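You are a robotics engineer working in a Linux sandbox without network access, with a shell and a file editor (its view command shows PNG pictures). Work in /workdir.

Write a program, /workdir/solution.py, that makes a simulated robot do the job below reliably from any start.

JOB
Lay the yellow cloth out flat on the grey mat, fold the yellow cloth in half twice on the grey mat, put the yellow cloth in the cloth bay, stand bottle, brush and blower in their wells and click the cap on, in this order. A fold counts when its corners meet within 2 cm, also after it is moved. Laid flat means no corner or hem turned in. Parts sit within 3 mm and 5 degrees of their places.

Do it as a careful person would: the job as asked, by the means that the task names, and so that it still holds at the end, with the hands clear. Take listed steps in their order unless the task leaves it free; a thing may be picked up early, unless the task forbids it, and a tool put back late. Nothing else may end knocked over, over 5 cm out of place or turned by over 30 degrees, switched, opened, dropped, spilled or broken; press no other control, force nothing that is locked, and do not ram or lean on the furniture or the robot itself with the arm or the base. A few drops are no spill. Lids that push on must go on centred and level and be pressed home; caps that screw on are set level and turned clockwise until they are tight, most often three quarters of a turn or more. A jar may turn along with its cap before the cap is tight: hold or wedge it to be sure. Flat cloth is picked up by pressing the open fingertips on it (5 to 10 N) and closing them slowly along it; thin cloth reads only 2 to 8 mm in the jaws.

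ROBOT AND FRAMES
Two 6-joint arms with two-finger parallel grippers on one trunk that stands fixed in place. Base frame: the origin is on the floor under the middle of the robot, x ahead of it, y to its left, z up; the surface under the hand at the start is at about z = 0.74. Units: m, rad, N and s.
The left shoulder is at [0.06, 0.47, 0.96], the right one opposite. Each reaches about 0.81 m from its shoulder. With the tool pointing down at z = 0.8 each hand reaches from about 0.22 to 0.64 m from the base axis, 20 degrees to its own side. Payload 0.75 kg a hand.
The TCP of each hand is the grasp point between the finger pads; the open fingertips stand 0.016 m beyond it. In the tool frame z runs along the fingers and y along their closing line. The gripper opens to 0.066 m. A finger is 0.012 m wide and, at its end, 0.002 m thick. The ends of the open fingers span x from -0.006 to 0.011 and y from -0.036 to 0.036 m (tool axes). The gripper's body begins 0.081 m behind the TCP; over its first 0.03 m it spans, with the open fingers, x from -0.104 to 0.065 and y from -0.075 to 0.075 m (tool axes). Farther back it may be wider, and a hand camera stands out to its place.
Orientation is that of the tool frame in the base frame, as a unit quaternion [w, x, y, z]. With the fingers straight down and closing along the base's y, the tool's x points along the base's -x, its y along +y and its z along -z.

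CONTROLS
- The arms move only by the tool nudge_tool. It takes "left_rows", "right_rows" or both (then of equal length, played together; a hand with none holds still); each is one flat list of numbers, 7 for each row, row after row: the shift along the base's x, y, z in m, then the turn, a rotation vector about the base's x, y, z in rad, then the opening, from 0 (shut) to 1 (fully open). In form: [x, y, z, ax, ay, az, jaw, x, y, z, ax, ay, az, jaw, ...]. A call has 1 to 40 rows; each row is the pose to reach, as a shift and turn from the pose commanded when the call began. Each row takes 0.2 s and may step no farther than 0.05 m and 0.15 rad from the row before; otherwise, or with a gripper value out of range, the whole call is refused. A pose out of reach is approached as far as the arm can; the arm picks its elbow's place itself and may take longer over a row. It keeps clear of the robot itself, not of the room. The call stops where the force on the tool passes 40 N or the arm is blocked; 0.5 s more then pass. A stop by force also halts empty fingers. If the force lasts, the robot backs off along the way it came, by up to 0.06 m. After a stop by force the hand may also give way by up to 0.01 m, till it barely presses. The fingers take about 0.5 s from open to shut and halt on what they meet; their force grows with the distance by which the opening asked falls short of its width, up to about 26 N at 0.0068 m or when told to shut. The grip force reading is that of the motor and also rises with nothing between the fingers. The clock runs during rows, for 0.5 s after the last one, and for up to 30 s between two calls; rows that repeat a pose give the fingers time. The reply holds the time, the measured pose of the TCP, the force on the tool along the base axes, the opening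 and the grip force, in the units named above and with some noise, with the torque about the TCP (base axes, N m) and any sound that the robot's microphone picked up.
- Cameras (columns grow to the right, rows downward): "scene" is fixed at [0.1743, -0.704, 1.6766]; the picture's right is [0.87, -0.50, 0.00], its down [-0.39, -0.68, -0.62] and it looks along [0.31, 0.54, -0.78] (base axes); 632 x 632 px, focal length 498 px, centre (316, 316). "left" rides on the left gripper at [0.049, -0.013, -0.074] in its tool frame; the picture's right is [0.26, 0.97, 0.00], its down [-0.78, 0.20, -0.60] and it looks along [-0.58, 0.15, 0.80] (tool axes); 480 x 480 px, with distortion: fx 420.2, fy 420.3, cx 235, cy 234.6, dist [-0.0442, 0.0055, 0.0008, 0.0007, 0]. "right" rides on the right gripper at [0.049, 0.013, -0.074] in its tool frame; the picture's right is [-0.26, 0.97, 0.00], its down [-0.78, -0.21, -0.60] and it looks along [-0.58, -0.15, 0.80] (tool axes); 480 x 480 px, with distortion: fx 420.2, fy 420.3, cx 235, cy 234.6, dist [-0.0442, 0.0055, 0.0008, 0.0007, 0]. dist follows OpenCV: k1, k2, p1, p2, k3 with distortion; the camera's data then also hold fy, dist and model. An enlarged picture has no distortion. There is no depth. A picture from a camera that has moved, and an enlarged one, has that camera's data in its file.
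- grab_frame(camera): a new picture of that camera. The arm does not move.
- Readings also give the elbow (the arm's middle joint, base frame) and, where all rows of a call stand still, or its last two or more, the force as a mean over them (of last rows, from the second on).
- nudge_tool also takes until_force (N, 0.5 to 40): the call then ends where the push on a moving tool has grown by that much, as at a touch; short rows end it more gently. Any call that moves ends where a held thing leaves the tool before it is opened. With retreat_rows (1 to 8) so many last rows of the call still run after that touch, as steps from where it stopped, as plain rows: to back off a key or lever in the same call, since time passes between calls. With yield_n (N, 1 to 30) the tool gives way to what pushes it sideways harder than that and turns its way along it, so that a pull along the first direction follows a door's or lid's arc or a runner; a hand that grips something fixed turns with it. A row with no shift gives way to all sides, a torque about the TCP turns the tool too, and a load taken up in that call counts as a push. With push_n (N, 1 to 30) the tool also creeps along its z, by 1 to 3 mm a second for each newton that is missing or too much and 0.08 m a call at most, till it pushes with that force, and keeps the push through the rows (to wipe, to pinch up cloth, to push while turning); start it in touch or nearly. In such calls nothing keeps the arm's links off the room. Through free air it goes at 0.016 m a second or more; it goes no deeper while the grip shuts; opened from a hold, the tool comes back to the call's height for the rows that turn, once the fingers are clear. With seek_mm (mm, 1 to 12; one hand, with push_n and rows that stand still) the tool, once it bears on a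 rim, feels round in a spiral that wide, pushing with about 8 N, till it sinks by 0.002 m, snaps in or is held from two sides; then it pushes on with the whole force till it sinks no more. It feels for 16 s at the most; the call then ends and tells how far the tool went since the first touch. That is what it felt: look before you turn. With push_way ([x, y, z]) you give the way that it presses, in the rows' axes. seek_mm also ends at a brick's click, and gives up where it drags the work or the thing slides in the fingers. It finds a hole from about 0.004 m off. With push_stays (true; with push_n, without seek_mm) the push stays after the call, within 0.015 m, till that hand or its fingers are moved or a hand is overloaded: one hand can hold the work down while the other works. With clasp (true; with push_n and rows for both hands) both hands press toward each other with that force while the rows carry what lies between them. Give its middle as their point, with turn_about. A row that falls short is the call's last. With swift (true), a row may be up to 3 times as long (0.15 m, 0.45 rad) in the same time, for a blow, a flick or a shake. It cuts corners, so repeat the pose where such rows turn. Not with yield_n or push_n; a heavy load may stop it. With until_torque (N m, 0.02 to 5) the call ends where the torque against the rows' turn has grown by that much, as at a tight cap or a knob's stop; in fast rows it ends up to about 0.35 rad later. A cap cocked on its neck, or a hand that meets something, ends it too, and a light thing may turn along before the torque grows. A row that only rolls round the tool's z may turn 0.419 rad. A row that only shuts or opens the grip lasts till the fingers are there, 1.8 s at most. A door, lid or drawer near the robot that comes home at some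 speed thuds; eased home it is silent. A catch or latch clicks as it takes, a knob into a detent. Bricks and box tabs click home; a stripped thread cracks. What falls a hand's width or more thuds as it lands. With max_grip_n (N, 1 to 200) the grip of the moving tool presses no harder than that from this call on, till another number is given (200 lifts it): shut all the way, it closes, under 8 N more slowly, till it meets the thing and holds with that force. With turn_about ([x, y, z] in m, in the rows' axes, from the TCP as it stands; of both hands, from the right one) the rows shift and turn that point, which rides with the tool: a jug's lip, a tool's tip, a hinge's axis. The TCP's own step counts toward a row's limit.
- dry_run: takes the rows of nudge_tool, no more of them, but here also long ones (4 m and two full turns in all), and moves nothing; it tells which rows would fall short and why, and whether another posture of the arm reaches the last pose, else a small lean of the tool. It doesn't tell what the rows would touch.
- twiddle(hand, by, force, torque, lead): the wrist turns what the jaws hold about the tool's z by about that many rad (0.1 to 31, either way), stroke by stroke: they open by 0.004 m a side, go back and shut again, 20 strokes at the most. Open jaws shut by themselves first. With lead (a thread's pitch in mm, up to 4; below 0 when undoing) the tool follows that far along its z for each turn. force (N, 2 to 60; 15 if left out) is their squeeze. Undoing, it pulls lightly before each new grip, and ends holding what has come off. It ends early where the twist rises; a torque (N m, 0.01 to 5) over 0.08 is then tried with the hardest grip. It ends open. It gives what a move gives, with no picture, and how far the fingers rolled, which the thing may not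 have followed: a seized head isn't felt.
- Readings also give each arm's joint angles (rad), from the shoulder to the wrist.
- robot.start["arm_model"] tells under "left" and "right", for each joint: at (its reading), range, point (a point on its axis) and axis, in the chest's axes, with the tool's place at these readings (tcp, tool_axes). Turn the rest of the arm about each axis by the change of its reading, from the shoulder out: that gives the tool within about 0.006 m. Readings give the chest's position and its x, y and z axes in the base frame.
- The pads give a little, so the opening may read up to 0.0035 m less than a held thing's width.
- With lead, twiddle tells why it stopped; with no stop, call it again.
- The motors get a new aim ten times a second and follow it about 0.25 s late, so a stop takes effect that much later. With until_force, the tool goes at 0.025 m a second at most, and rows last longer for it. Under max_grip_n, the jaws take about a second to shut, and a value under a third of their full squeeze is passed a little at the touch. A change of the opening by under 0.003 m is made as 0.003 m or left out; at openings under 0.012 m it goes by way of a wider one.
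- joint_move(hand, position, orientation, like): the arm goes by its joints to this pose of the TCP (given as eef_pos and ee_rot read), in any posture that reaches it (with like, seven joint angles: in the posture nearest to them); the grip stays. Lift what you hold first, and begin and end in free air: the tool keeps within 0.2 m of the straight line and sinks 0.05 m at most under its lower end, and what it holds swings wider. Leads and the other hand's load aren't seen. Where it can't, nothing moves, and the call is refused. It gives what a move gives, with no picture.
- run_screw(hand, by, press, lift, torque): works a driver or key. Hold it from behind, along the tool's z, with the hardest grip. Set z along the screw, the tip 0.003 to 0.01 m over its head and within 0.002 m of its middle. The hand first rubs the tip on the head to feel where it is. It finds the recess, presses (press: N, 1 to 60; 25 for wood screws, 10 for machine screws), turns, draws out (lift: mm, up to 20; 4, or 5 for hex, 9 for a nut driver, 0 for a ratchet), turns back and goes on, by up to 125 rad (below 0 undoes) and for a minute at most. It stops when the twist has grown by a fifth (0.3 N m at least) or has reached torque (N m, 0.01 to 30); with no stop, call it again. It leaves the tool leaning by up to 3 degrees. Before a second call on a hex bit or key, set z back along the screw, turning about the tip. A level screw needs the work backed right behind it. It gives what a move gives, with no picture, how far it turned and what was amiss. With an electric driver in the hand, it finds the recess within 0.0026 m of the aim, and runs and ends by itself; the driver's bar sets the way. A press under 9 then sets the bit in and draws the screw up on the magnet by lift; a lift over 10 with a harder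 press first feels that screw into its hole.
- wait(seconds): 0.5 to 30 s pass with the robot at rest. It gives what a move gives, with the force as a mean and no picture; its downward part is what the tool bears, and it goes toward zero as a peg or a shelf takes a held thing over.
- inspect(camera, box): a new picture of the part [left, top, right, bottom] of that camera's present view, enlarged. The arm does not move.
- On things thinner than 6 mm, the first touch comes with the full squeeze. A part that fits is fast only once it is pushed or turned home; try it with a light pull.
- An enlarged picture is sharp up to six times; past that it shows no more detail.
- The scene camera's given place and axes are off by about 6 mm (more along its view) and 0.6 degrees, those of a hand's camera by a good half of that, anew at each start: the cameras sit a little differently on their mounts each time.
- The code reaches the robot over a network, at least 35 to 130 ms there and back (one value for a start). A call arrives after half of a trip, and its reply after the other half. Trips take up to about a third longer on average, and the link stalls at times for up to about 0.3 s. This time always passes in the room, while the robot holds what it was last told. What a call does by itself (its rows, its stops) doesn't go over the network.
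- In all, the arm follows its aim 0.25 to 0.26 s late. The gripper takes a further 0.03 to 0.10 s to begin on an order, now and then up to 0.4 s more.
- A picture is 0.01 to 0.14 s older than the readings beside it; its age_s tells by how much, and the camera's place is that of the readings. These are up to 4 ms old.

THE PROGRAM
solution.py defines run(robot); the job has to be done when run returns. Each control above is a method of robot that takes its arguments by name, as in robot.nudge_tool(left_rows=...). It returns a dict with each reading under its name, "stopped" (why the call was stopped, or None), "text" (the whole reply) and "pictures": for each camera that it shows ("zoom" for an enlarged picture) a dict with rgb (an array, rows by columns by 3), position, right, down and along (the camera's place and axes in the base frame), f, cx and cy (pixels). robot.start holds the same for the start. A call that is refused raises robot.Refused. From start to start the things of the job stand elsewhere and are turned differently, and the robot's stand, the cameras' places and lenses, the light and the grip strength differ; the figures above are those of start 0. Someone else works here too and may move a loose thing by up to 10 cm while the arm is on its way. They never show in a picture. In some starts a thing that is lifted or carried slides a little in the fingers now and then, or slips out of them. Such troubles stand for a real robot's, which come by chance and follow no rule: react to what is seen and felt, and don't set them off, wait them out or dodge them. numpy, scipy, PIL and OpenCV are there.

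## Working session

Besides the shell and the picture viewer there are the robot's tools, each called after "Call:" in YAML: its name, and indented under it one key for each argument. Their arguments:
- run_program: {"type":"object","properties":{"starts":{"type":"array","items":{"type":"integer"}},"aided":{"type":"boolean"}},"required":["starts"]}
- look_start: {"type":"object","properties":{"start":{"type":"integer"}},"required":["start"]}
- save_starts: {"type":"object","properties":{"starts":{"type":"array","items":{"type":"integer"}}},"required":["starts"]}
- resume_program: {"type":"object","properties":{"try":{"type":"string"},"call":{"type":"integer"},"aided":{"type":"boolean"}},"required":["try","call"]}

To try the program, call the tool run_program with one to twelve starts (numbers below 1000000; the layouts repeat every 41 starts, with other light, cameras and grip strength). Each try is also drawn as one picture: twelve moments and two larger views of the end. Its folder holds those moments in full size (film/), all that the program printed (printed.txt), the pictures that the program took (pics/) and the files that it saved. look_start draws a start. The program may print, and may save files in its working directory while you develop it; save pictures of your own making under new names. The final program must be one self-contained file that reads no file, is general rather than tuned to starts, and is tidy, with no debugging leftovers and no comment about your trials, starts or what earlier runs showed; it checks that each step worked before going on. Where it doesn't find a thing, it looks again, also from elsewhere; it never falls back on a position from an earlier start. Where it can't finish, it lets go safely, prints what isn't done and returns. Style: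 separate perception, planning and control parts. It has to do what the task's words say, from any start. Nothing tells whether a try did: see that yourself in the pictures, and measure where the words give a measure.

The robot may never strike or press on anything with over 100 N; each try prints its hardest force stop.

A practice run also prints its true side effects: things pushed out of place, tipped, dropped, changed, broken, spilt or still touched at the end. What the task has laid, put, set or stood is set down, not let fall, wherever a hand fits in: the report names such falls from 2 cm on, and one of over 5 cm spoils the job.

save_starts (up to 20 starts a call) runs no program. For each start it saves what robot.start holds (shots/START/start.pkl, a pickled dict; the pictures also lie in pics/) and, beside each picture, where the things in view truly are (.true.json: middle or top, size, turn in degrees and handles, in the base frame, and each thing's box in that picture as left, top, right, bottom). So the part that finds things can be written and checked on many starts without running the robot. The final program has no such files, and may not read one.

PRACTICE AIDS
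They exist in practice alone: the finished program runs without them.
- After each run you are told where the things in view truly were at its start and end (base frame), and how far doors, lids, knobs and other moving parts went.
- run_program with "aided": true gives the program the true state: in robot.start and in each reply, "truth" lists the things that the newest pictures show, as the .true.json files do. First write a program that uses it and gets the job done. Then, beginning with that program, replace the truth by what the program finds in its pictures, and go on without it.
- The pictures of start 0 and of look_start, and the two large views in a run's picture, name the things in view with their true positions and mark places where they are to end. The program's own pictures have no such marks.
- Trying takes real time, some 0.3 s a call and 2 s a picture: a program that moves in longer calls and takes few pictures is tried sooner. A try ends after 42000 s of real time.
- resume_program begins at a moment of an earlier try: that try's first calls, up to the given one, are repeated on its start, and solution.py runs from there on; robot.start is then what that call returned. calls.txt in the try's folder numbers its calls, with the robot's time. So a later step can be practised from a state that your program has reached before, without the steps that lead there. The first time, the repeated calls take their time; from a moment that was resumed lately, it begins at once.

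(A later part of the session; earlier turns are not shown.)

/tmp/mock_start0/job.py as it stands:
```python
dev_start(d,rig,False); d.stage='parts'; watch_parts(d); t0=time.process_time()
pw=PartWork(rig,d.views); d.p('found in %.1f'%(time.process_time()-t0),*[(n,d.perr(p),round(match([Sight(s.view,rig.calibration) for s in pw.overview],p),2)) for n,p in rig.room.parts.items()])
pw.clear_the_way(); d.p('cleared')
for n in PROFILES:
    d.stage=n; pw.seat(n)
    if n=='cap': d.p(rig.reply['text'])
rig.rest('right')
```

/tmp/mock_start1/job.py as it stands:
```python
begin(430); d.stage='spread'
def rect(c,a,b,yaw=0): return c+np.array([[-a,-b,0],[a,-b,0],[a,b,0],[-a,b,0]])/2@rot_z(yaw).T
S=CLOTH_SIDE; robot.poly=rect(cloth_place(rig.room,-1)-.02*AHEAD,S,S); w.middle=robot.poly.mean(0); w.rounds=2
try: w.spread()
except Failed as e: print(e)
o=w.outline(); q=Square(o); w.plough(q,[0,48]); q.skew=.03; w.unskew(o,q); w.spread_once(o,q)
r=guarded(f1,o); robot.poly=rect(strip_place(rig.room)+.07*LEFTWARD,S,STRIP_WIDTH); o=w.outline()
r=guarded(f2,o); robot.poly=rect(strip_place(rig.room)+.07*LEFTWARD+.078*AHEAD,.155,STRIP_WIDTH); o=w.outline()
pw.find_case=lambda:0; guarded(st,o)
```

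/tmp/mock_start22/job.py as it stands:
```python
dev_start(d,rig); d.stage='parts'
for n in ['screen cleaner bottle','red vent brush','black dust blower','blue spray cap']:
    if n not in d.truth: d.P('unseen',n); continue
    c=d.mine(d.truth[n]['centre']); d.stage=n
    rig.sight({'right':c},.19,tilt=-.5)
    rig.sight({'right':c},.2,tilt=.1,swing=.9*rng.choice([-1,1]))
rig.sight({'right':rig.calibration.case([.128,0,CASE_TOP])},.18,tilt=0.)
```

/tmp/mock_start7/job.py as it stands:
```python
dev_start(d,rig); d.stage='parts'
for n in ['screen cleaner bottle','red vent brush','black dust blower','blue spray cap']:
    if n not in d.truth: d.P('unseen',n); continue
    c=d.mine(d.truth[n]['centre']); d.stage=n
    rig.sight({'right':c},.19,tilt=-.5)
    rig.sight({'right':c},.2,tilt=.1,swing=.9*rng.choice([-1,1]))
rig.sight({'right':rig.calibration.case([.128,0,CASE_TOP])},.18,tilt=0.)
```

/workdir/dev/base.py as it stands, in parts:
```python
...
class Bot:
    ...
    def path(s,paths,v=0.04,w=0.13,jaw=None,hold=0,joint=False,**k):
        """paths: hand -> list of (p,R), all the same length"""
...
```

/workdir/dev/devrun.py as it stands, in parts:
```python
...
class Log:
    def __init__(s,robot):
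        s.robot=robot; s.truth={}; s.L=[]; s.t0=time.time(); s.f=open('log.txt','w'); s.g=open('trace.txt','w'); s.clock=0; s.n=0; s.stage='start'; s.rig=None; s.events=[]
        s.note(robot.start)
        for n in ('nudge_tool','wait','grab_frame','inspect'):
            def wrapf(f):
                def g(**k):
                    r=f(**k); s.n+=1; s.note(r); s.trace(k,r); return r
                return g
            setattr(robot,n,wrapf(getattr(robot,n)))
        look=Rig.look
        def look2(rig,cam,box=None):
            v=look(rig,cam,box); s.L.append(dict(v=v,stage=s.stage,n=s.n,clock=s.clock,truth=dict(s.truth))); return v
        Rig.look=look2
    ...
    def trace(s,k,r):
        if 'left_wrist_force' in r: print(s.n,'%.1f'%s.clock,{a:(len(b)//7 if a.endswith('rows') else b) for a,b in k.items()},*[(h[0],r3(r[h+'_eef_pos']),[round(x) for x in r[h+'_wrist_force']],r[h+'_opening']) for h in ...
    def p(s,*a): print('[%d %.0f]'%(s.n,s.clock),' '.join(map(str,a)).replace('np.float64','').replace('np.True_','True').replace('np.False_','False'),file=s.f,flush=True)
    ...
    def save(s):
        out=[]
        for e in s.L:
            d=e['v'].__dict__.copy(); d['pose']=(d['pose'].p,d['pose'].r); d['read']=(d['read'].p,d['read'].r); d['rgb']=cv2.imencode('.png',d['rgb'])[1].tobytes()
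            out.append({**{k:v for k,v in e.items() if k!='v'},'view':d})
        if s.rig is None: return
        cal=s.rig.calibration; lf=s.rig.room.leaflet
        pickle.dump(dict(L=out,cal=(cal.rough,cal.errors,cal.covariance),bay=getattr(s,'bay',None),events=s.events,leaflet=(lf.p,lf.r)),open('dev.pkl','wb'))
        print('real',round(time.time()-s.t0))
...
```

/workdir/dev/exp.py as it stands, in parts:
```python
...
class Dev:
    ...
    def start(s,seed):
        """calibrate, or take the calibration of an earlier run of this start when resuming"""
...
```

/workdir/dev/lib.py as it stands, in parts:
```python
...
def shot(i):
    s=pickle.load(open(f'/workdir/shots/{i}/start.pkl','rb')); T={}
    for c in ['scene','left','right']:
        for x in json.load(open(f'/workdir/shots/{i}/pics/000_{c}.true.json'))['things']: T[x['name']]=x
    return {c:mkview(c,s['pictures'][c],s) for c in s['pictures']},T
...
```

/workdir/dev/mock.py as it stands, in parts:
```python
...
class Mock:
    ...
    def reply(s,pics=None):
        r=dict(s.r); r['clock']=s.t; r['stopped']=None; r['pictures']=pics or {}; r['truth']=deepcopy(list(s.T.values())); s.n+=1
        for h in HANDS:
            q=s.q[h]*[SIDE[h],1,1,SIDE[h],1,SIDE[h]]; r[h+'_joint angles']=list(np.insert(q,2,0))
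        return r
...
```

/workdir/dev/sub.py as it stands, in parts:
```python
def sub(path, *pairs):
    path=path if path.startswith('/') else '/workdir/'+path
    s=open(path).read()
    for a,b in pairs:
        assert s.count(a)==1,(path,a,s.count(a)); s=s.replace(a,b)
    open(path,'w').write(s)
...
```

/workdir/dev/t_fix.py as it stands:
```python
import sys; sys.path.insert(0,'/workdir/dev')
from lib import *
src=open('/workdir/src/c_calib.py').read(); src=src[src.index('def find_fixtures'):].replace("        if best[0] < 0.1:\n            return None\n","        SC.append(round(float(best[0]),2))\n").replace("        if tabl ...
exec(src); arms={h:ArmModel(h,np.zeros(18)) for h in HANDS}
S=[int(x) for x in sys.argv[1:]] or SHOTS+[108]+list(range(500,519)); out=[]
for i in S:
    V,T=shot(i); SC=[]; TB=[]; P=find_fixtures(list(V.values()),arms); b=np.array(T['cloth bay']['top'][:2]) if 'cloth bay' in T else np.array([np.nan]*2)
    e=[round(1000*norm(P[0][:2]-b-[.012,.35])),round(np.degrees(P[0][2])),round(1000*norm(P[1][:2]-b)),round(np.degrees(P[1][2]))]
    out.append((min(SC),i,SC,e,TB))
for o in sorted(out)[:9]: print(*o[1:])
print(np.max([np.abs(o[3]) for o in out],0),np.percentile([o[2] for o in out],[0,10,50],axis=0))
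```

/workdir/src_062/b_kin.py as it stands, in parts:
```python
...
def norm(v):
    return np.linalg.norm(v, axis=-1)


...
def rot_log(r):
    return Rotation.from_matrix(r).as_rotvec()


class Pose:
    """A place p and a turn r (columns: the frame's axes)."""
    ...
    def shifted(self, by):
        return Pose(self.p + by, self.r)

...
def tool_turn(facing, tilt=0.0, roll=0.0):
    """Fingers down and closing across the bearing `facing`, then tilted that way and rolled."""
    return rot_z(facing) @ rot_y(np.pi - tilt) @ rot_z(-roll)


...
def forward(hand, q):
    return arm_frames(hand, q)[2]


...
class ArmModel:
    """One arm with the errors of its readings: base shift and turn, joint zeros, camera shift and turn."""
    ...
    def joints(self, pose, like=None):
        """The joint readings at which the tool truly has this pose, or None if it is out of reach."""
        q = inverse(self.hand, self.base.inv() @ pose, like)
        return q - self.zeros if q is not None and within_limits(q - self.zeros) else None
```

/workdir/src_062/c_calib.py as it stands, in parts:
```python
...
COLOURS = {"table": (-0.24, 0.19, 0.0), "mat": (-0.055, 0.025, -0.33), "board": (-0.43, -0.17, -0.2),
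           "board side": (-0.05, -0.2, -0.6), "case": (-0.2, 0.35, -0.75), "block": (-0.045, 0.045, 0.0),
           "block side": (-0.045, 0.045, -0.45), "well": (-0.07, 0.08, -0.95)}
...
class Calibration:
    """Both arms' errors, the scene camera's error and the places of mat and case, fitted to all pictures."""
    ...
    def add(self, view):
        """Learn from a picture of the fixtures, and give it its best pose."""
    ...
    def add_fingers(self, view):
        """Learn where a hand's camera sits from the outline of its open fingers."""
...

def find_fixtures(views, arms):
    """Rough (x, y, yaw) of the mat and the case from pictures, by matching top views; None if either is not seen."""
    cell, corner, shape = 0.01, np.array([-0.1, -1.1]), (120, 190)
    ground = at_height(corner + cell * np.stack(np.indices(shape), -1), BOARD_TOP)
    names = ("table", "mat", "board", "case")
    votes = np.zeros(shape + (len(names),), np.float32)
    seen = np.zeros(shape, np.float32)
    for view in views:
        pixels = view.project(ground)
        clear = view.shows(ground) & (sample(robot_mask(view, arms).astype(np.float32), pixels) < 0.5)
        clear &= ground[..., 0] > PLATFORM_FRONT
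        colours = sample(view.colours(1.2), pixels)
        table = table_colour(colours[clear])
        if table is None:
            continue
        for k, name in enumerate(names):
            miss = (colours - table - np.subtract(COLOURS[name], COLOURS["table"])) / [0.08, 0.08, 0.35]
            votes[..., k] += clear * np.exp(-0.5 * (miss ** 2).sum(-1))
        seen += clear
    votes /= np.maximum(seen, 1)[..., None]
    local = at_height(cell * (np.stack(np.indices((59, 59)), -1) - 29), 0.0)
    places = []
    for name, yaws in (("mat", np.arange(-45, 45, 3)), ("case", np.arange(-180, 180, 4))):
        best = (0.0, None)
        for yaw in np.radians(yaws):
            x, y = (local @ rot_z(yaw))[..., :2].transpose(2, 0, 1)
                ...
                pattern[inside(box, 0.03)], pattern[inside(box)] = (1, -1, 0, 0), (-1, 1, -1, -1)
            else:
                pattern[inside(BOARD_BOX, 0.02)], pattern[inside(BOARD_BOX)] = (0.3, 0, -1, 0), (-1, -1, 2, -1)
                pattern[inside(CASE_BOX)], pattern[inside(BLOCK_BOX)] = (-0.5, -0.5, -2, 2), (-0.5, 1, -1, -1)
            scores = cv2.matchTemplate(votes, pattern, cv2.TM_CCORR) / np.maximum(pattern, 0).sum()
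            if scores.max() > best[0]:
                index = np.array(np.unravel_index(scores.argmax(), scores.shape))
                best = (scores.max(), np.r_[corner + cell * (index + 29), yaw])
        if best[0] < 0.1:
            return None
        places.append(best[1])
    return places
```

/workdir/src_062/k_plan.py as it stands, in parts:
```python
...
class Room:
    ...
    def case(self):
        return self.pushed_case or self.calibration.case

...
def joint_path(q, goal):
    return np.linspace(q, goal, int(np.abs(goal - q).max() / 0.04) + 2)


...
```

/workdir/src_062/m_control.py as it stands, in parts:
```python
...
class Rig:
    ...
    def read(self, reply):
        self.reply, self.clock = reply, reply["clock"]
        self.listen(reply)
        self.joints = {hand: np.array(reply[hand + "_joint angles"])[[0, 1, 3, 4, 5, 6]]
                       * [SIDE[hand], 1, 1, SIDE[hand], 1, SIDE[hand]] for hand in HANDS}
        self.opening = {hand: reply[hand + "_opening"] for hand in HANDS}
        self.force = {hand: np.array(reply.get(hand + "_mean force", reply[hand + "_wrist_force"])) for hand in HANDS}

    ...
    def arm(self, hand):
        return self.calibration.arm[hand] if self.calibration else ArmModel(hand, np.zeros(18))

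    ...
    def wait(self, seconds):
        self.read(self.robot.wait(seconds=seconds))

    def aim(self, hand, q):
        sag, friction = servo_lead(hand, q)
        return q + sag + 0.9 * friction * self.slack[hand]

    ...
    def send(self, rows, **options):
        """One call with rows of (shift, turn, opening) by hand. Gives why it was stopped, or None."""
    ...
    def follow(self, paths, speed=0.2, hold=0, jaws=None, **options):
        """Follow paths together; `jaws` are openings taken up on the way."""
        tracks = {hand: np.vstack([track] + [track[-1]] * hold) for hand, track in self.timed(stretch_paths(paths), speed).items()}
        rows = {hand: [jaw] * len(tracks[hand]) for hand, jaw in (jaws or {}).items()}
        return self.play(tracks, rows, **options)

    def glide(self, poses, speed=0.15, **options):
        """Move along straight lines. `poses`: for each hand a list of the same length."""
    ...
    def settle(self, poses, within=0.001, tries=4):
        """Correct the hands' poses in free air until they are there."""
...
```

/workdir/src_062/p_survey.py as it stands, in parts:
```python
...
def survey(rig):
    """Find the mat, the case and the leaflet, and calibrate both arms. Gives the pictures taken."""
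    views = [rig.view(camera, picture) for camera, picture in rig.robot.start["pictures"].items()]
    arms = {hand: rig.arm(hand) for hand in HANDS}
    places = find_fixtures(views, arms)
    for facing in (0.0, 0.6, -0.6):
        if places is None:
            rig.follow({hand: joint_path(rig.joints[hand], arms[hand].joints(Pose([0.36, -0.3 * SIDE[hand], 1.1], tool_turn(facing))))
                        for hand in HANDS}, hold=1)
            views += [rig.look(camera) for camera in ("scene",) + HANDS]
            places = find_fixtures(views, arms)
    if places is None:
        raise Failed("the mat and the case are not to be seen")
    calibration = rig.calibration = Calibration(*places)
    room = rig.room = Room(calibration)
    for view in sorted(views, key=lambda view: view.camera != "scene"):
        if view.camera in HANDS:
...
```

```bash
cd /workdir; ls runs/062_start102 | head -20; sed -n '298,302p' runs/062_start102/calls.txt | cut -c1-500; ls dev/*.pkl | head -30; cat dev/t_sag.py | head -30
```

```text
calls.txt
dev.pkl
film
film.png
job.py
log.txt
pics
printed.txt
solution.py
trace.txt
298 465.6 s nudge_tool
299 466.6 s nudge_tool
300 467.6 s nudge_tool
301 468.5 s nudge_tool
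302 469.9 s nudge_tool
dev/cal_16.pkl
dev/cal_2.pkl
dev/cal_20.pkl
dev/cal_24.pkl
dev/cal_3.pkl
dev/cal_38.pkl
dev/cal_7.pkl
dev/cal_9.pkl
dev/down.pkl
dev/fits.pkl
import sys,re; sys.path.insert(0,'dev')
from base import *
from t_kin2 import grav
D={h:[] for h in SH}
for run in [2,3,24]:
    L=pickle.load(open(f'runs/005_start{run}/log.pkl','rb'))
    txt=open(f'runs/005_start{run}/printed.txt').read().split('\n')
    park={'left':(np.array([0.25,0.62,1.1]),toolR(0.67)),'right':(np.array([0.25,-0.7,1.1]),toolR(-0.8))}
    for h in SH:
        p,R=pose(h,L[0]['read']); cp,cR=p+[0.0005,0,0.002],toolR()
        cp=cp+park[h][0]-p; cR=park[h][1]@R.T@cR
        LL=[l for l in L[3:] if l['cam']==h]; prev=L[2]['read'] if h=='right' else [l for l in L[3:] if l['cam']=='right'][-1]['read']
        Q=[np.array(list(map(float,re.search(r'\[(.*?)\]',t).group(1).split()))) for t in txt if t.startswith(h+' ')]
        for l,qt in zip(LL,Q):
            p,R=pose(h,prev); tp,tR=fk(h,qt); cp=cp+tp-p; cR=tR@R.T@cR
            q=joints(h,l['read']); qc=ik(h,cp,cR,q); dq=q-joints(h,prev); prev=l['read']
            if qc is not None: D[h].append(np.r_[qc-q,dq,grav(h,q),q,run])
for h in SH:
    A=np.array(D[h])
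    for j in range(6):
        m=abs(A[:,6+j])>.06; d=np.sign(A[m,6+j]); g=A[m,12+j]; y=A[m,j]
        X=np.c_[d,g,d*abs(g),np.ones(m.sum())]; c=np.linalg.lstsq(X,y,rcond=None)[0]
        print(h,j,m.sum(),'dir,g,dir|g|,1:',(c*1000).round(2),'res %.1f of %.1f'%((y-X@c).std()*1000,y.std()*1000),'g range',g.min().round(1),g.max().round(1))
```

```bash
cd /workdir; grep -l "seek_mm" runs/*/job.py runs/*/solution.py dev/*.py src_*/*.py 2>/dev/null | sed 's/_start.*//' | sort | uniq -c; for r in 044 045 046; do for f in runs/${r}_start*/log.txt; do echo -n "${f:5:12} "; awk '/picked/{n=$4;c=0} /in hand/{c++} /let go|raised/{ if(n!="") printf "%s:%d ",n,c-2; n=""}' $f; echo; done; done; cat dev/runner.py; cat queue/all.py
```

```text
044_start0/l 
044_start1/l 
044_start15/ 
044_start22/ 
044_start26/ 
044_start27/ 
044_start30/ 
044_start31/ 
044_start35/ 
044_start4/l 
044_start5/l 
044_start8/l 
045_start0/l bottle:-1 brush:-1 bottle:-1 brush:0 
045_start1/l bottle:-1 bottle:-1 brush:-1 blower:-2 blower:-2 blower:-2 blower:-2 blower:-2 
045_start15/ brush:-1 bottle:0 brush:-1 brush:-1 blower:-2 
045_start16/ bottle:-1 brush:-1 bottle:-1 brush:-1 blower:-2 blower:-2 blower:-2 blower:-2 blower:-2 blower:-2 
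045_start2/l bottle:-1 bottle:-1 brush:0 blower:-2 blower:-2 blower:-2 blower:-2 blower:-2 blower:-2 
045_start22/ bottle:-1 blower:-2 cap:-1 bottle:1 bottle:-2 bottle:-1 bottle:-1 bottle:-1 brush:-1 blower:-2 blower:-2 blower:-2 blower:-2 blower:-2 blower:-2 blower:-2 
045_start24/ bottle:-1 brush:-1 blower:-2 blower:-2 blower:-2 
045_start26/ bottle:-1 bottle:-1 brush:-1 
045_start28/ bottle:-1 bottle:0 brush:0 
045_start35/ bottle:-1 bottle:0 brush:0 blower:-2 blower:-2 
045_start4/l bottle:-1 bottle:1 brush:0 
045_start8/l bottle:-1 bottle:-1 brush:-1 brush:-1 blower:-2 blower:-2 blower:-2 blower:-2 blower:-2 
046_start1/l bottle:-2 bottle:-1 bottle:0 brush:0 blower:-1 blower:0 cap:0 
046_start12/ bottle:1 brush:3 blower:0 cap:-1 cap:-1 cap:0 
046_start14/ bottle:0 brush:0 blower:0 cap:-1 cap:-1 cap:0 
046_start18/ cap:-1 bottle:0 brush:0 blower:0 cap:2 
046_start22/ bottle:-1 blower:-1 cap:-1 bottle:0 brush:0 blower:0 cap:0 
046_start24/ bottle:3 brush:0 blower:0 cap:0 
046_start26/ bottle:-1 bottle:0 brush:0 blower:-1 blower:0 cap:1 
046_start29/ bottle:-1 blower:-1 bottle:0 brush:0 blower:0 cap:-1 cap:0 
046_start31/ bottle:-1 bottle:2 brush:-1 brush:0 blower:0 cap:0 
046_start34/ bottle:1 brush:0 blower:0 cap:-1 cap:0 
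046_start40/ bottle:-1 bottle:5 bottle:6 bottle:5 bottle:0 bottle:1 bottle:0 bottle:0 bottle:0 
046_start5/l bottle:-1 cap:-1 bottle:0 brush:0 blower:0 cap:0 
import sys; sys.path.insert(0,'/workdir/dev')
from devrun import *
def run(robot):
    seed=seed_of(); name=None
    for f in sorted(glob.glob(f'/workdir/queue/{seed}_*.py')):
        try: os.rename(f,f+'.taken'); name=f; break
        except OSError: pass
    code=open(name+'.taken').read() if name else open('/workdir/queue/all.py').read()
    open('job.py','w').write(code); print(name,time.strftime('%X'))
    d=Log(robot); rig=Rig(robot); G=dict(globals(),d=d,rig=rig,robot=robot,seed=seed,rng=np.random.default_rng(seed))
    try: exec(compile(open('/workdir/dev/jobs.py').read(),'jobs.py','exec'),G); exec(compile(code,'job.py','exec'),G)
    except Exception as e:
        d.P('ERR',[(f.filename.split("/")[-1],f.lineno) for f in traceback.extract_tb(sys.exc_info()[2])[1:] if 'devrun' not in f.filename],repr(e))
    finally: d.save()
begin(640)
full()
```

```bash
cd /workdir/dev; python - <<'E'
from sub import *
sub('devrun.py',("s.stage='start'; s.rig=None; s.events=[]","s.stage='start'; s.rig=None; s.events=[]; s.calls=[dict(k={},r={a:b for a,b in robot.start.items() if a.startswith(('left','right','clock'))})]"),
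("        if 'left_wrist_force' in r: print(","        if 'left_wrist_force' in r: s.calls.append(dict(n=s.n,k=k,r={a:b for a,b in r.items() if a.startswith(('left','right','clock','stopped'))}))\n        if 'left_wrist_force' in r: print("),
("        if s.rig is None: return\n","        pickle.dump(s.calls,open('calls.pkl','wb'))\n        if s.rig is None or s.rig.room is None: return\n"),
("for n in ('nudge_tool','wait','grab_frame','inspect'):","for n in ('nudge_tool','wait','grab_frame','inspect','joint_move'):"))
sub('../src/m_control.py',('''    def aim(self, hand, q):''','''    def bend(self, hand):
        """Take an arm out of its fully stretched posture, in which the tool cannot be steered."""
        q = self.joints[hand] + [0, -0.5, 0.7, 0, -0.2, 0]
        pose, angles = forward(hand, q), q * [SIDE[hand], 1, 1, SIDE[hand], 1, SIDE[hand]]
        self.read(self.robot.joint_move(hand=hand, position=pose.p.tolist(), like=np.insert(angles, 2, 0).tolist(),
                                        orientation=np.roll(Rotation.from_matrix(pose.r).as_quat(), 1).tolist()))

    def aim(self, hand, q):'''))
sub('../src/p_survey.py',('''    places = find_fixtures(views, arms)
    for facing''','''    places = find_fixtures(views, arms)
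    for hand in HANDS:
        if rig.joints[hand][2] < 0.45:
            rig.bend(hand)
    for facing'''))
sub('../src/c_calib.py',('''            miss = (colours - table - np.subtract(COLOURS[name], COLOURS["table"])) / [0.08, 0.08, 0.35]
            votes[..., k] += clear * np.exp(-0.5 * (miss ** 2).sum(-1))''','''            contrasts = np.subtract(COLOURS[name], COLOURS["table"]) * np.array([[1, 1, 1], [0.65, 0.65, 1]])  # also if pale
            misses = (colours - table - contrasts[:, None, None]) / [0.08, 0.08, 0.35]
            votes[..., k] += clear * np.exp(-0.5 * (misses ** 2).sum(-1).min(0))'''))
E
python t_fix.py; cat > ../queue/all.py <<'E'
h='right'; arm=rig.arm(h)
if rig.joints['left'][2]<.45: print(rig.joints['left']); rig.bend('left'); print(rig.joints['left'],rig.reply['text'][:300])
P=Pose([.6,-.47,.9],tool_turn(0.))
rig.follow({h:joint_path(rig.joints[h],arm.joints(P))},hold=1)
rig.wait(1.)
q0=rig.joints[h].copy(); last=forward(h,q0)
for k in [1,2,3,4,5,6,5,4,3,2,1,0,-1,-2,-1,0,1,2,3,4]:
    p=forward(h,q0+k*np.array([2,4,-4,3,3,3])*1e-3); rig.send({h:[(p.p-last.p,rot_log(p.r@last.r.T),1.)]}); last=p
rig.wait(1.)
for _ in range(2):
    rig.glide({h:[P.shifted(.014*UP)]},.08)
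    rig.glide({h:[P.shifted(.007*UP)]},.04)
    rig.settle({h:P.shifted(.004*UP)},.0006,3)
    rig.glide({h:[P.shifted(-.009*UP)]},.02)
    rig.wait(.5)
rig.glide({h:[P.shifted(.03*UP)]},.08)
for k in range(8): rig.glide({h:[P.shifted((.025-.005*k)*UP)]},.04)
E
python mock.py 2 /workdir/solution.py 2>&1 | tail -3
```

```text
108 [0.61, 0.08] [5, 0, 17, 0] [[-0.12999999523162842, 0.14000000059604645, 4.78000020980835], [-0.07999999821186066, 0.10000000149011612, 5.070000171661377], [-0.12999999523162842, 0.11999999731779099, 4.880000114440918]]
4 [0.69, 0.13] [21, 0, 10, 0] [[-0.1899999976158142, 0.20000000298023224, 4.710000038146973], [-0.20999999344348907, 0.1899999976158142, 5.150000095367432], [-0.20000000298023224, 0.20999999344348907, 4.789999961853027]]
514 [0.58, 0.13] [11, 0, 10, -4] [[-0.07999999821186066, 0.09000000357627869, 4.909999847412109], [-0.10000000149011612, 0.09000000357627869, 5.150000095367432], [-0.14000000059604645, 0.10999999940395355, 5.019999980926514]]
2001 [0.74, 0.13] [5, 0, 3, 0] [[-0.20000000298023224, 0.1599999964237213, 4.659999847412109], [-0.14000000059604645, 0.14000000059604645, 5.039999961853027], [-0.2199999988079071, 0.20000000298023224, 4.829999923706055]]
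11 [0.5, 0.16] [18, 0, 16, 0] [[-0.12999999523162842, 0.14000000059604645, 4.869999885559082], [-0.1899999976158142, 0.17000000178813934, 5.179999828338623], [-0.20000000298023224, 0.1599999964237213, 4.989999771118164]]
33 [0.54, 0.16] [11, 0, 10, 0] [[-0.12999999523162842, 0.14000000059604645, 4.800000190734863], [-0.17000000178813934, 0.17000000178813934, 5.079999923706055], [-0.18000000715255737, 0.17000000178813934, 4.71999979019165]]
9 [0.65, 0.17] [18, 0, 16, 0] [[-0.10000000149011612, 0.14000000059604645, 4.940000057220459], [-0.20000000298023224, 0.18000000715255737, 5.139999866485596], [-0.1899999976158142, 0.18000000715255737, 4.960000038146973]]
12 [0.55, 0.17] [11, 0, 12, 4] [[-0.10000000149011612, 0.05999999865889549, 4.900000095367432], [-0.14000000059604645, 0.10999999940395355, 5.110000133514404], [-0.12999999523162842, 0.10000000149011612, 4.96999979019165]]
38 [0.62, 0.17] [11, 0, 3, 0] [[-0.20999999344348907, 0.1599999964237213, 4.75], [-0.1599999964237213, 0.14000000059604645, 4.940000057220459], [-0.14000000059604645, 0.14000000059604645, 4.880000114440918]]
[36  3 31  8] [[0.33  0.08 ]
 [0.439 0.17 ]
 [0.575 0.235]]
== start 2
None 07:31:25
sim 45 calls 46
Traceback (most recent call last):
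  File "<stdin>", line 2, in <module>
  File "/workdir/dev/sub.py", line 3, in sub
    s=open(path).read()
      ~~~~^^^^^^
FileNotFoundError: [Errno 2] No such file or directory: '/workdir/devrun.py'
```

```bash
cd /workdir/dev; python - <<'E'
from sub import *
sub('dev/devrun.py',("s.stage='start'; s.rig=None; s.events=[]","s.stage='start'; s.rig=None; s.events=[]; s.calls=[dict(k={},r={a:b for a,b in robot.start.items() if a.startswith(('left','right','clock'))})]"),
("        if 'left_wrist_force' in r: print(","        if 'left_wrist_force' in r: s.calls.append(dict(n=s.n,k=k,r={a:b for a,b in r.items() if a.startswith(('left','right','clock','stopped'))}))\n        if 'left_wrist_force' in r: print("),
("        if s.rig is None: return\n","        pickle.dump(s.calls,open('calls.pkl','wb'))\n        if s.rig is None or s.rig.room is None: return\n"),
("for n in ('nudge_tool','wait','grab_frame','inspect'):","for n in ('nudge_tool','wait','grab_frame','inspect','joint_move')[:4+hasattr(robot,'joint_move')]:"))
sub('src/m_control.py',('''    def aim(self, hand, q):''','''    def bend(self, hand):
        """Take an arm out of its fully stretched posture, in which the tool cannot be steered."""
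        q = self.joints[hand] + [0, -0.5, 0.7, 0, -0.2, 0]
        pose, angles = forward(hand, q), q * [SIDE[hand], 1, 1, SIDE[hand], 1, SIDE[hand]]
        self.read(self.robot.joint_move(hand=hand, position=pose.p.tolist(), like=np.insert(angles, 2, 0).tolist(),
                                        orientation=np.roll(Rotation.from_matrix(pose.r).as_quat(), 1).tolist()))

    def aim(self, hand, q):'''))
sub('src/p_survey.py',('''    places = find_fixtures(views, arms)
    for facing''','''    places = find_fixtures(views, arms)
    for hand in HANDS:
        if rig.joints[hand][2] < 0.45:
            rig.bend(hand)
    for facing'''))
sub('src/c_calib.py',('''            miss = (colours - table - np.subtract(COLOURS[name], COLOURS["table"])) / [0.08, 0.08, 0.35]
            votes[..., k] += clear * np.exp(-0.5 * (miss ** 2).sum(-1))''','''            contrasts = np.subtract(COLOURS[name], COLOURS["table"]) * np.array([[1, 1, 1], [0.65, 0.65, 1]])  # also if pale
            misses = (colours - table - contrasts[:, None, None]) / [0.08, 0.08, 0.35]
            votes[..., k] += clear * np.exp(-0.5 * (misses ** 2).sum(-1).min(0))'''))
E
python t_fix.py | cut -c1-40;  python mock.py 2 /workdir/solution.py 2>&1 | tail -3; python - <<'E'
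import sys; sys.path.insert(0,'/workdir/dev')
from devrun import *
q=np.array([-1.03, 1.047, 0.187, 0.002, 1.927, -1.028]); print(forward('left',q).p,forward('left',q+[0,-.5,.7,0,-.2,0]).p)
E
```

```text
108 [0.59, 0.16] [5, 0, 20, 0] [[-0.1299
514 [0.57, 0.2] [18, 0, 10, -4] [[-0.079
2001 [0.72, 0.2] [5, -3, 10, 0] [[-0.200
4 [0.69, 0.24] [11, 0, 7, 0] [[-0.189999
33 [0.53, 0.26] [11, -3, 10, 0] [[-0.129
9 [0.63, 0.27] [18, 0, 10, 0] [[-0.10000
38 [0.6, 0.27] [11, -3, 3, 0] [[-0.20999
11 [0.48, 0.28] [18, 0, 16, 0] [[-0.1299
12 [0.55, 0.28] [11, 0, 12, 4] [[-0.1000
[36  6 48  8] [[0.33  0.16 ]
 [0.42  0.279]
 [0.565 0.36 ]]
== start 2
None 07:32:55
sim 45 calls 46
[ 0.3532 -0.0174  0.958 ] [0.3178 0.0414 1.0265]
```

```bash
cd /workdir/dev; python - <<'E'
from sub import *
sub('src/c_calib.py',('''            contrasts = np.subtract(COLOURS[name], COLOURS["table"]) * np.array([[1, 1, 1], [0.65, 0.65, 1]])  # also if pale
            misses = (colours - table - contrasts[:, None, None]) / [0.08, 0.08, 0.35]
            votes[..., k] += clear * np.exp(-0.5 * (misses ** 2).sum(-1).min(0))''','''            miss = (colours - table - np.subtract(COLOURS[name], COLOURS["table"]) * [saturation, saturation, 1]) / [0.08, 0.08, 0.35]
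            votes[..., k] += clear * np.exp(-0.5 * (miss ** 2).sum(-1))'''),
('def find_fixtures(views, arms):','def find_fixtures(views, arms, saturation=1.0):'),
('''        if best[0] < 0.1:
            return None
''','''        if best[0] < 0.1:
            return find_fixtures(views, arms, saturation - 0.2) if saturation > 0.5 else None
'''))
E
cat > t_fix.py <<'E'
import sys; sys.path.insert(0,'/workdir/dev')
from lib import *
arms={h:ArmModel(h,np.zeros(18)) for h in HANDS}
for i in map(int,sys.argv[1:]):
    V,T=shot(i); P=find_fixtures(list(V.values()),arms); b=np.array(T['cloth bay']['top'][:2])
    print(i,[round(1000*norm(P[0][:2]-b-[.012,.35])),round(np.degrees(P[0][2])),round(1000*norm(P[1][:2]-b)),round(np.degrees(P[1][2]))])
    cal=Calibration(*P)
    for v in sorted(V.values(),key=lambda v:v.camera!='scene'):
        if v.camera in HANDS: cal.add_fingers(v)
        cal.add(v)
    print(len(cal.sightings),r3(cal.case.p[:2]-b),r3(cal.mat.p[:2]-b))
E
python t_fix.py 108 514 4
```

```text
108 [5, 0, 27, 0]Traceback (most recent call last):
  File "/workdir/dev/t_fix.py", line 11, in <module>
    print(len(cal.sightings),r3(cal.case.p[:2]-b),r3(cal.mat.p[:2]-b))
                             ^^
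NameError: name 'r3' is not defined
```

Call:
run_program:
  starts: [84,102,111,119,108,82,83,40]
  aided: true

```text
start 84: the program ran to its end; ended at 46 s after 46 calls; force stops 0; side effects: none; picture: runs/064_start84/film.png
truly, at the start (base frame, m): yellow cloth middle [0.498, 0.123, 0.76], its own corners [[0.409, 0.2, 0.75], [0.433, 0.126, 0.741], [0.521, 0.013, 0.742], [0.519, 0.206, 0.752]], 24% lying open; grey mat top [0.485, -0.12, 0.74], turned -90.0 degrees; cloth bay top [0.473, -0.47, 0.752], turned -90.0 degrees; screen cleaner bottle middle [0.323, -0.343, 0.799], turned 159.0 degrees; red vent brush middle [0.329, -0.498, 0.79], turned -90.0 degrees; black dust blower middle [0.329, -0.565, 0.798], turned -90.0 degrees; blue spray cap middle [0.329, -0.44, 0.762], turned -90.0 degrees; cleaning board middle [0.467, -0.47, 0.744], turned -90.0 degrees; blue cleaning case middle [0.502, -0.47, 0.762], turned -90.0 degrees
truly, at the end (base frame, m): yellow cloth middle [0.498, 0.123, 0.76], its own corners [[0.409, 0.2, 0.75], [0.433, 0.126, 0.741], [0.521, 0.013, 0.742], [0.519, 0.206, 0.752]], 24% lying open; grey mat top [0.485, -0.12, 0.74], turned -90.0 degrees; cloth bay top [0.473, -0.47, 0.752], turned -90.0 degrees; screen cleaner bottle middle [0.323, -0.343, 0.799], turned 159.0 degrees; red vent brush middle [0.329, -0.498, 0.79], turned -90.0 degrees; black dust blower middle [0.329, -0.565, 0.798], turned -90.0 degrees; blue spray cap middle [0.329, -0.44, 0.762], turned -90.0 degrees; blue cleaning case middle [0.502, -0.47, 0.762], turned -90.0 degrees; cleaning board middle [0.467, -0.47, 0.744], turned -90.0 degrees; white lead plug middle [0.596, -0.643, 0.752], turned 0.0 degrees; white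 lead middle [0.69, -0.643, 0.751]; grey lead plug middle [0.584, -0.703, 0.752], turned -2.0 degrees; lead board middle [0.69, -0.698, 0.744], turned -90.0 degrees; grey lead middle [0.69, -0.703, 0.751]; white lead plug middle [0.784, -0.643, 0.752], turned 179.0 degrees; blue lead plug middle [0.554, -0.758, 0.752], turned -4.0 degrees
None 07:34:39

start 102: the program ran to its end; ended at 44 s after 46 calls; force stops 0; side effects: none; picture: runs/064_start102/film.png
truly, at the start (base frame, m): yellow cloth middle [0.584, 0.184, 0.76], its own corners [[0.496, 0.238, 0.745], [0.521, 0.181, 0.741], [0.649, 0.098, 0.741], [0.567, 0.279, 0.741]], 20% lying open; grey mat top [0.485, -0.12, 0.74], turned -90.0 degrees; cloth bay top [0.473, -0.47, 0.752], turned -90.0 degrees; screen cleaner bottle middle [0.383, -0.265, 0.756], turned 3.0 degrees; red vent brush middle [0.329, -0.498, 0.79], turned -90.0 degrees; black dust blower middle [0.332, -0.578, 0.798], turned 11.0 degrees; blue spray cap middle [0.308, -0.355, 0.762], turned 115.0 degrees; cleaning board middle [0.467, -0.47, 0.744], turned -90.0 degrees; blue cleaning case middle [0.502, -0.47, 0.762], turned -90.0 degrees; leaflet middle [0.822, -0.229, 0.873], turned -71.0 degrees
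truly, at the end (base frame, m): yellow cloth middle [0.584, 0.184, 0.76], its own corners [[0.496, 0.238, 0.745], [0.521, 0.181, 0.741], [0.649, 0.098, 0.741], [0.567, 0.279, 0.741]], 20% lying open; grey mat top [0.485, -0.12, 0.74], turned -90.0 degrees; cloth bay top [0.473, -0.47, 0.752], turned -90.0 degrees; screen cleaner bottle middle [0.383, -0.265, 0.756], turned 3.0 degrees; red vent brush middle [0.329, -0.498, 0.79], turned -90.0 degrees; black dust blower middle [0.332, -0.578, 0.798], turned 11.0 degrees; blue spray cap middle [0.308, -0.355, 0.762], turned 115.0 degrees; blue cleaning case middle [0.502, -0.47, 0.762], turned -90.0 degrees; cleaning board middle [0.467, -0.47, 0.744], turned -90.0 degrees; white lead plug middle [0.596, -0.643, 0.752], turned 0.0 degrees; white lead middle [0.69, -0.643, 0.751]; grey lead plug middle [0.583, -0.703, 0.752], turned -2.0 degrees; lead board middle [0.69, -0.698, 0.744], turned -90.0 degrees; grey lead middle [0.69, -0.703, 0.751]; white lead plug middle [0.784, -0.643, 0.752], turned 179.0 degrees; blue lead plug middle [0.553, -0.758, 0.752], turned -4.0 degrees
None 07:35:20

start 111: the program ran to its end; ended at 44 s after 46 calls; force stops 0; side effects: none; picture: runs/064_start111/film.png
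truly, at the start (base frame, m): yellow cloth middle [0.511, 0.185, 0.762], its own corners [[0.412, 0.221, 0.745], [0.441, 0.128, 0.741], [0.577, 0.077, 0.741], [0.485, 0.277, 0.741]], 21% lying open; cloth bay top [0.473, -0.52, 0.752], turned -90.0 degrees; screen cleaner bottle middle [0.356, -0.315, 0.756], turned 180.0 degrees; red vent brush middle [0.315, -0.525, 0.79], turned 44.0 degrees; black dust blower middle [0.325, -0.45, 0.798], turned -25.0 degrees; blue spray cap middle [0.405, -0.676, 0.752], turned -174.0 degrees; blue cleaning case middle [0.502, -0.52, 0.762], turned -90.0 degrees; cleaning board middle [0.467, -0.52, 0.744], turned -90.0 degrees; white lead plug middle [0.596, -0.693, 0.752], turned 0.0 degrees
truly, at the end (base frame, m): yellow cloth middle [0.511, 0.185, 0.762], its own corners [[0.412, 0.221, 0.745], [0.441, 0.128, 0.741], [0.577, 0.077, 0.741], [0.485, 0.277, 0.741]], 21% lying open; cloth bay top [0.473, -0.52, 0.752], turned -90.0 degrees; screen cleaner bottle middle [0.356, -0.315, 0.756], turned 180.0 degrees; red vent brush middle [0.315, -0.525, 0.79], turned 44.0 degrees; black dust blower middle [0.325, -0.45, 0.798], turned -25.0 degrees; blue spray cap middle [0.405, -0.676, 0.752], turned -174.0 degrees; blue cleaning case middle [0.502, -0.52, 0.762], turned -90.0 degrees; cleaning board middle [0.467, -0.52, 0.744], turned -90.0 degrees; white lead plug middle [0.596, -0.693, 0.752], turned 0.0 degrees; white lead middle [0.69, -0.693, 0.751]; grey lead plug middle [0.584, -0.753, 0.752], turned -2.0 degrees; white lead plug middle [0.784, -0.693, 0.752], turned 179.0 degrees; lead board middle [0.69, -0.748, 0.744], turned -90.0 degrees; grey lead middle [0.69, -0.753, 0.751]; leaflet middle [0.817, -0.187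, 0.873], turned -105.0 degrees; blue lead middle [0.69, -0.808, 0.75]
None 07:34:39

start 119: the program ran to its end; ended at 46 s after 46 calls; force stops 0; side effects: none; picture: runs/064_start119/film.png
truly, at the start (base frame, m): yellow cloth middle [0.469, 0.141, 0.76], its own corners [[0.359, 0.144, 0.749], [0.418, 0.065, 0.741], [0.581, 0.117, 0.743], [0.426, 0.241, 0.741]], 21% lying open; grey mat top [0.435, -0.17, 0.74], turned -90.0 degrees; cloth bay top [0.423, -0.52, 0.752], turned -90.0 degrees; screen cleaner bottle middle [0.262, -0.443, 0.799], turned -135.0 degrees; red vent brush middle [0.279, -0.548, 0.79], turned -90.0 degrees; black dust blower middle [0.271, -0.62, 0.798], turned 158.0 degrees; blue spray cap middle [0.279, -0.49, 0.762], turned -90.0 degrees; cleaning board middle [0.417, -0.52, 0.744], turned -90.0 degrees; blue cleaning case middle [0.452, -0.52, 0.762], turned -90.0 degrees
truly, at the end (base frame, m): yellow cloth middle [0.469, 0.141, 0.76], its own corners [[0.359, 0.144, 0.749], [0.418, 0.065, 0.741], [0.581, 0.117, 0.743], [0.426, 0.241, 0.741]], 21% lying open; grey mat top [0.435, -0.17, 0.74], turned -90.0 degrees; cloth bay top [0.423, -0.52, 0.752], turned -90.0 degrees; screen cleaner bottle middle [0.262, -0.443, 0.799], turned -135.0 degrees; red vent brush middle [0.279, -0.548, 0.79], turned -90.0 degrees; black dust blower middle [0.271, -0.62, 0.798], turned 158.0 degrees; blue spray cap middle [0.279, -0.49, 0.762], turned -90.0 degrees; blue cleaning case middle [0.452, -0.52, 0.762], turned -90.0 degrees; cleaning board middle [0.417, -0.52, 0.744], turned -90.0 degrees; white lead plug middle [0.734, -0.693, 0.752], turned 179.0 degrees; lead board middle [0.64, -0.748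, 0.744], turned -90.0 degrees; grey lead plug middle [0.747, -0.753, 0.752], turned -178.0 degrees; leaflet middle [0.766, -0.148, 0.873], turned -101.0 degrees; blue lead middle [0.64, -0.808, 0.75]
None 07:34:39

start 108: the program ran to its end; ended at 45 s after 47 calls; force stops 1, the hardest at 40 N; side effects: none; picture: runs/064_start108/film.png
truly, at the start (base frame, m): yellow cloth middle [0.468, 0.117, 0.759], its own corners [[0.357, 0.141, 0.749], [0.41, 0.073, 0.745], [0.556, 0.084, 0.741], [0.442, 0.226, 0.753]], 23% lying open; grey mat top [0.435, -0.17, 0.74], turned -90.0 degrees; cloth bay top [0.423, -0.52, 0.752], turned -90.0 degrees; screen cleaner bottle middle [0.279, -0.425, 0.799], turned -90.0 degrees; red vent brush middle [0.269, -0.596, 0.79], turned 127.0 degrees; black dust blower middle [0.246, -0.72, 0.758], turned 7.0 degrees; blue spray cap middle [0.279, -0.49, 0.762], turned -90.0 degrees; cleaning board middle [0.417, -0.52, 0.744], turned -90.0 degrees; blue cleaning case middle [0.452, -0.52, 0.762], turned -90.0 degrees
truly, at the end (base frame, m): yellow cloth middle [0.468, 0.117, 0.759], its own corners [[0.357, 0.141, 0.749], [0.41, 0.073, 0.745], [0.556, 0.084, 0.741], [0.442, 0.226, 0.753]], 23% lying open; grey mat top [0.435, -0.17, 0.74], turned -90.0 degrees; cloth bay top [0.423, -0.52, 0.752], turned -90.0 degrees; screen cleaner bottle middle [0.279, -0.425, 0.799], turned -90.0 degrees; red vent brush middle [0.269, -0.596, 0.79], turned 127.0 degrees; black dust blower middle [0.246, -0.72, 0.758], turned 7.0 degrees; blue spray cap middle [0.279, -0.49, 0.762], turned -90.0 degrees; blue cleaning case middle [0.452, -0.52, 0.762], turned -90.0 degrees; cleaning board middle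 [0.417, -0.52, 0.744], turned -90.0 degrees; white lead middle [0.64, -0.693, 0.751]; white lead plug middle [0.546, -0.693, 0.752], turned 0.0 degrees; white lead plug middle [0.734, -0.693, 0.752], turned 179.0 degrees; leaflet middle [0.751, -0.203, 0.873], turned -83.0 degrees; lead board middle [0.64, -0.748, 0.744], turned -90.0 degrees; grey lead middle [0.64, -0.753, 0.751]; grey lead plug middle [0.533, -0.753, 0.752], turned -2.0 degrees
None 07:34:39
[-1.03   1.047  0.187 -0.002  1.927 -1.028]
[-1.03   1.063  0.089 -0.002  2.079 -1.028] clock: 1.3
left_eef_pos: [0.3415, 0.0005, 0.9772]
left_ee_rot: [-0.023, 0.002, 0.999, 0.037]
left_wrist_force: [1.9, -4.5, 4.7]
left_torque: [0.1, 0.01, -0.01]
left_opening: 0.0659
left_grasp_force: 0.1
left_joint angles: [1.03, 1.063, 0.0, 0.089, 0.002, 2.079, 1.028]
left_elbow: [0.21, 0.2199, 1.05

start 82: the program ran to its end; ended at 47 s after 46 calls; force stops 0; side effects: none; picture: runs/064_start82/film.png
truly, at the start (base frame, m): yellow cloth middle [0.488, 0.143, 0.76], its own corners [[0.402, 0.215, 0.747], [0.42, 0.145, 0.741], [0.536, 0.032, 0.741], [0.519, 0.241, 0.741]], 21% lying open; grey mat top [0.485, -0.12, 0.74], turned -90.0 degrees; cloth bay top [0.473, -0.47, 0.752], turned -90.0 degrees; screen cleaner bottle middle [0.336, -0.267, 0.756], turned 178.0 degrees; red vent brush middle [0.323, -0.398, 0.79], turned -38.0 degrees; black dust blower middle [0.329, -0.565, 0.798], turned -90.0 degrees; blue spray cap middle [0.304, -0.499, 0.762], turned 94.0 degrees; cleaning board middle [0.467, -0.47, 0.744], turned -90.0 degrees; blue cleaning case middle [0.502, -0.47, 0.762], turned -90.0 degrees
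truly, at the end (base frame, m): yellow cloth middle [0.488, 0.143, 0.76], its own corners [[0.402, 0.215, 0.747], [0.42, 0.145, 0.741], [0.536, 0.032, 0.741], [0.519, 0.241, 0.741]], 21% lying open; grey mat top [0.485, -0.12, 0.74], turned -90.0 degrees; cloth bay top [0.473, -0.47, 0.752], turned -90.0 degrees; screen cleaner bottle middle [0.336, -0.267, 0.756], turned 178.0 degrees; red vent brush middle [0.323, -0.398, 0.79], turned -38.0 degrees; black dust blower middle [0.329, -0.565, 0.798], turned -90.0 degrees; blue spray cap middle [0.304, -0.499, 0.762], turned 94.0 degrees; blue cleaning case middle [0.502, -0.47, 0.762], turned -90.0 degrees; cleaning board middle [0.467, -0.47, 0.744], turned -90.0 degrees; white lead plug middle [0.596, -0.643, 0.752], turned 0.0 degrees; white lead middle [0.69, -0.643, 0.751]; grey lead plug middle [0.583, -0.703, 0.752], turned -2.0 degrees; lead board middle [0.69, -0.698, 0.744], turned -90.0 degrees; grey lead middle [0.69, -0.703, 0.751]; white lead plug middle [0.784, -0.643, 0.752], turned 179.0 degrees; leaflet middle [0.833, -0.246, 0.873], turned -80.0 degrees
None 07:34:38

start 83: the program ran to its end; ended at 43 s after 46 calls; force stops 0; side effects: none; picture: runs/064_start83/film.png
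truly, at the start (base frame, m): yellow cloth middle [0.542, 0.27, 0.762], its own corners [[0.436, 0.292, 0.75], [0.502, 0.207, 0.741], [0.625, 0.208, 0.741], [0.519, 0.377, 0.741]], 21% lying open; grey mat top [0.485, -0.12, 0.74], turned -90.0 degrees; cloth bay top [0.473, -0.47, 0.752], turned -90.0 degrees; screen cleaner bottle middle [0.375, -0.262, 0.756], turned 179.0 degrees; red vent brush middle [0.309, -0.464, 0.79], turned 61.0 degrees; black dust blower middle [0.337, -0.68, 0.758], turned -179.0 degrees; blue spray cap middle [0.321, -0.54, 0.762], turned -52.0 degrees; cleaning board middle [0.467, -0.47, 0.744], turned -90.0 degrees; blue cleaning case middle [0.502, -0.47, 0.762], turned -90.0 degrees; leaflet middle [0.801, -0.159, 0.873], turned -98.0 degrees
truly, at the end (base frame, m): yellow cloth middle [0.542, 0.27, 0.762], its own corners [[0.436, 0.292, 0.75], [0.502, 0.207, 0.741], [0.625, 0.208, 0.741], [0.519, 0.377, 0.741]], 21% lying open; grey mat top [0.485, -0.12, 0.74], turned -90.0 degrees; cloth bay top [0.473, -0.47, 0.752], turned -90.0 degrees; screen cleaner bottle middle [0.375, -0.262, 0.756], turned 179.0 degrees; red vent brush middle [0.309, -0.464, 0.79], turned 61.0 degrees; black dust blower middle [0.337, -0.68, 0.758], turned -179.0 degrees; blue spray cap middle [0.321, -0.54, 0.762], turned -52.0 degrees; blue cleaning case middle [0.502, -0.47, 0.762], turned -90.0 degrees; cleaning board middle [0.467, -0.47, 0.744], turned -90.0 degrees; white lead plug middle [0.596, -0.643, 0.752], turned 0.0 degrees; white lead middle [0.69, -0.643, 0.751]; grey lead plug middle [0.583, -0.703, 0.752], turned -2.0 degrees; lead board middle [0.69, -0.698, 0.744], turned -90.0 degrees; grey lead middle [0.69, -0.703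, 0.751]; white lead plug middle [0.784, -0.643, 0.752], turned 179.0 degrees; blue lead plug middle [0.553, -0.758, 0.752], turned -4.0 degrees
None 07:34:37

start 40: the program ran to its end; ended at 44 s after 46 calls; force stops 0; side effects: none; picture: runs/064_start40/film.png
truly, at the start (base frame, m): yellow cloth middle [0.479, 0.139, 0.757], its own corners [[0.36, 0.143, 0.751], [0.428, 0.074, 0.741], [0.59, 0.103, 0.741], [0.454, 0.246, 0.741]], 22% lying open; grey mat top [0.435, -0.17, 0.74], turned -90.0 degrees; cloth bay top [0.423, -0.52, 0.752], turned -90.0 degrees; screen cleaner bottle middle [0.256, -0.322, 0.756], turned -180.0 degrees; red vent brush middle [0.276, -0.527, 0.79], turned -168.0 degrees; black dust blower middle [0.279, -0.615, 0.798], turned -90.0 degrees; blue spray cap middle [0.262, -0.477, 0.762], turned -71.0 degrees; cleaning board middle [0.417, -0.52, 0.744], turned -90.0 degrees; blue cleaning case middle [0.452, -0.52, 0.762], turned -90.0 degrees
truly, at the end (base frame, m): yellow cloth middle [0.479, 0.139, 0.757], its own corners [[0.36, 0.143, 0.751], [0.428, 0.074, 0.741], [0.59, 0.103, 0.741], [0.454, 0.246, 0.741]], 22% lying open; grey mat top [0.435, -0.17, 0.74], turned -90.0 degrees; cloth bay top [0.423, -0.52, 0.752], turned -90.0 degrees; screen cleaner bottle middle [0.256, -0.322, 0.756], turned -180.0 degrees; red vent brush middle [0.276, -0.527, 0.79], turned -168.0 degrees; black dust blower middle [0.279, -0.615, 0.798], turned -90.0 degrees; blue spray cap middle [0.262, -0.477, 0.762], turned -71.0 degrees; blue cleaning case middle [0.452, -0.52, 0.762], turned -90.0 degrees; cleaning board middle [0.417, -0.52, 0.744], turned -90.0 degrees; white lead middle [0.64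, -0.693, 0.751]; white lead plug middle [0.546, -0.693, 0.752], turned 0.0 degrees; lead board middle [0.64, -0.748, 0.744], turned -90.0 degrees; leaflet middle [0.77, -0.064, 0.873], turned -106.0 degrees
None 07:35:20
```

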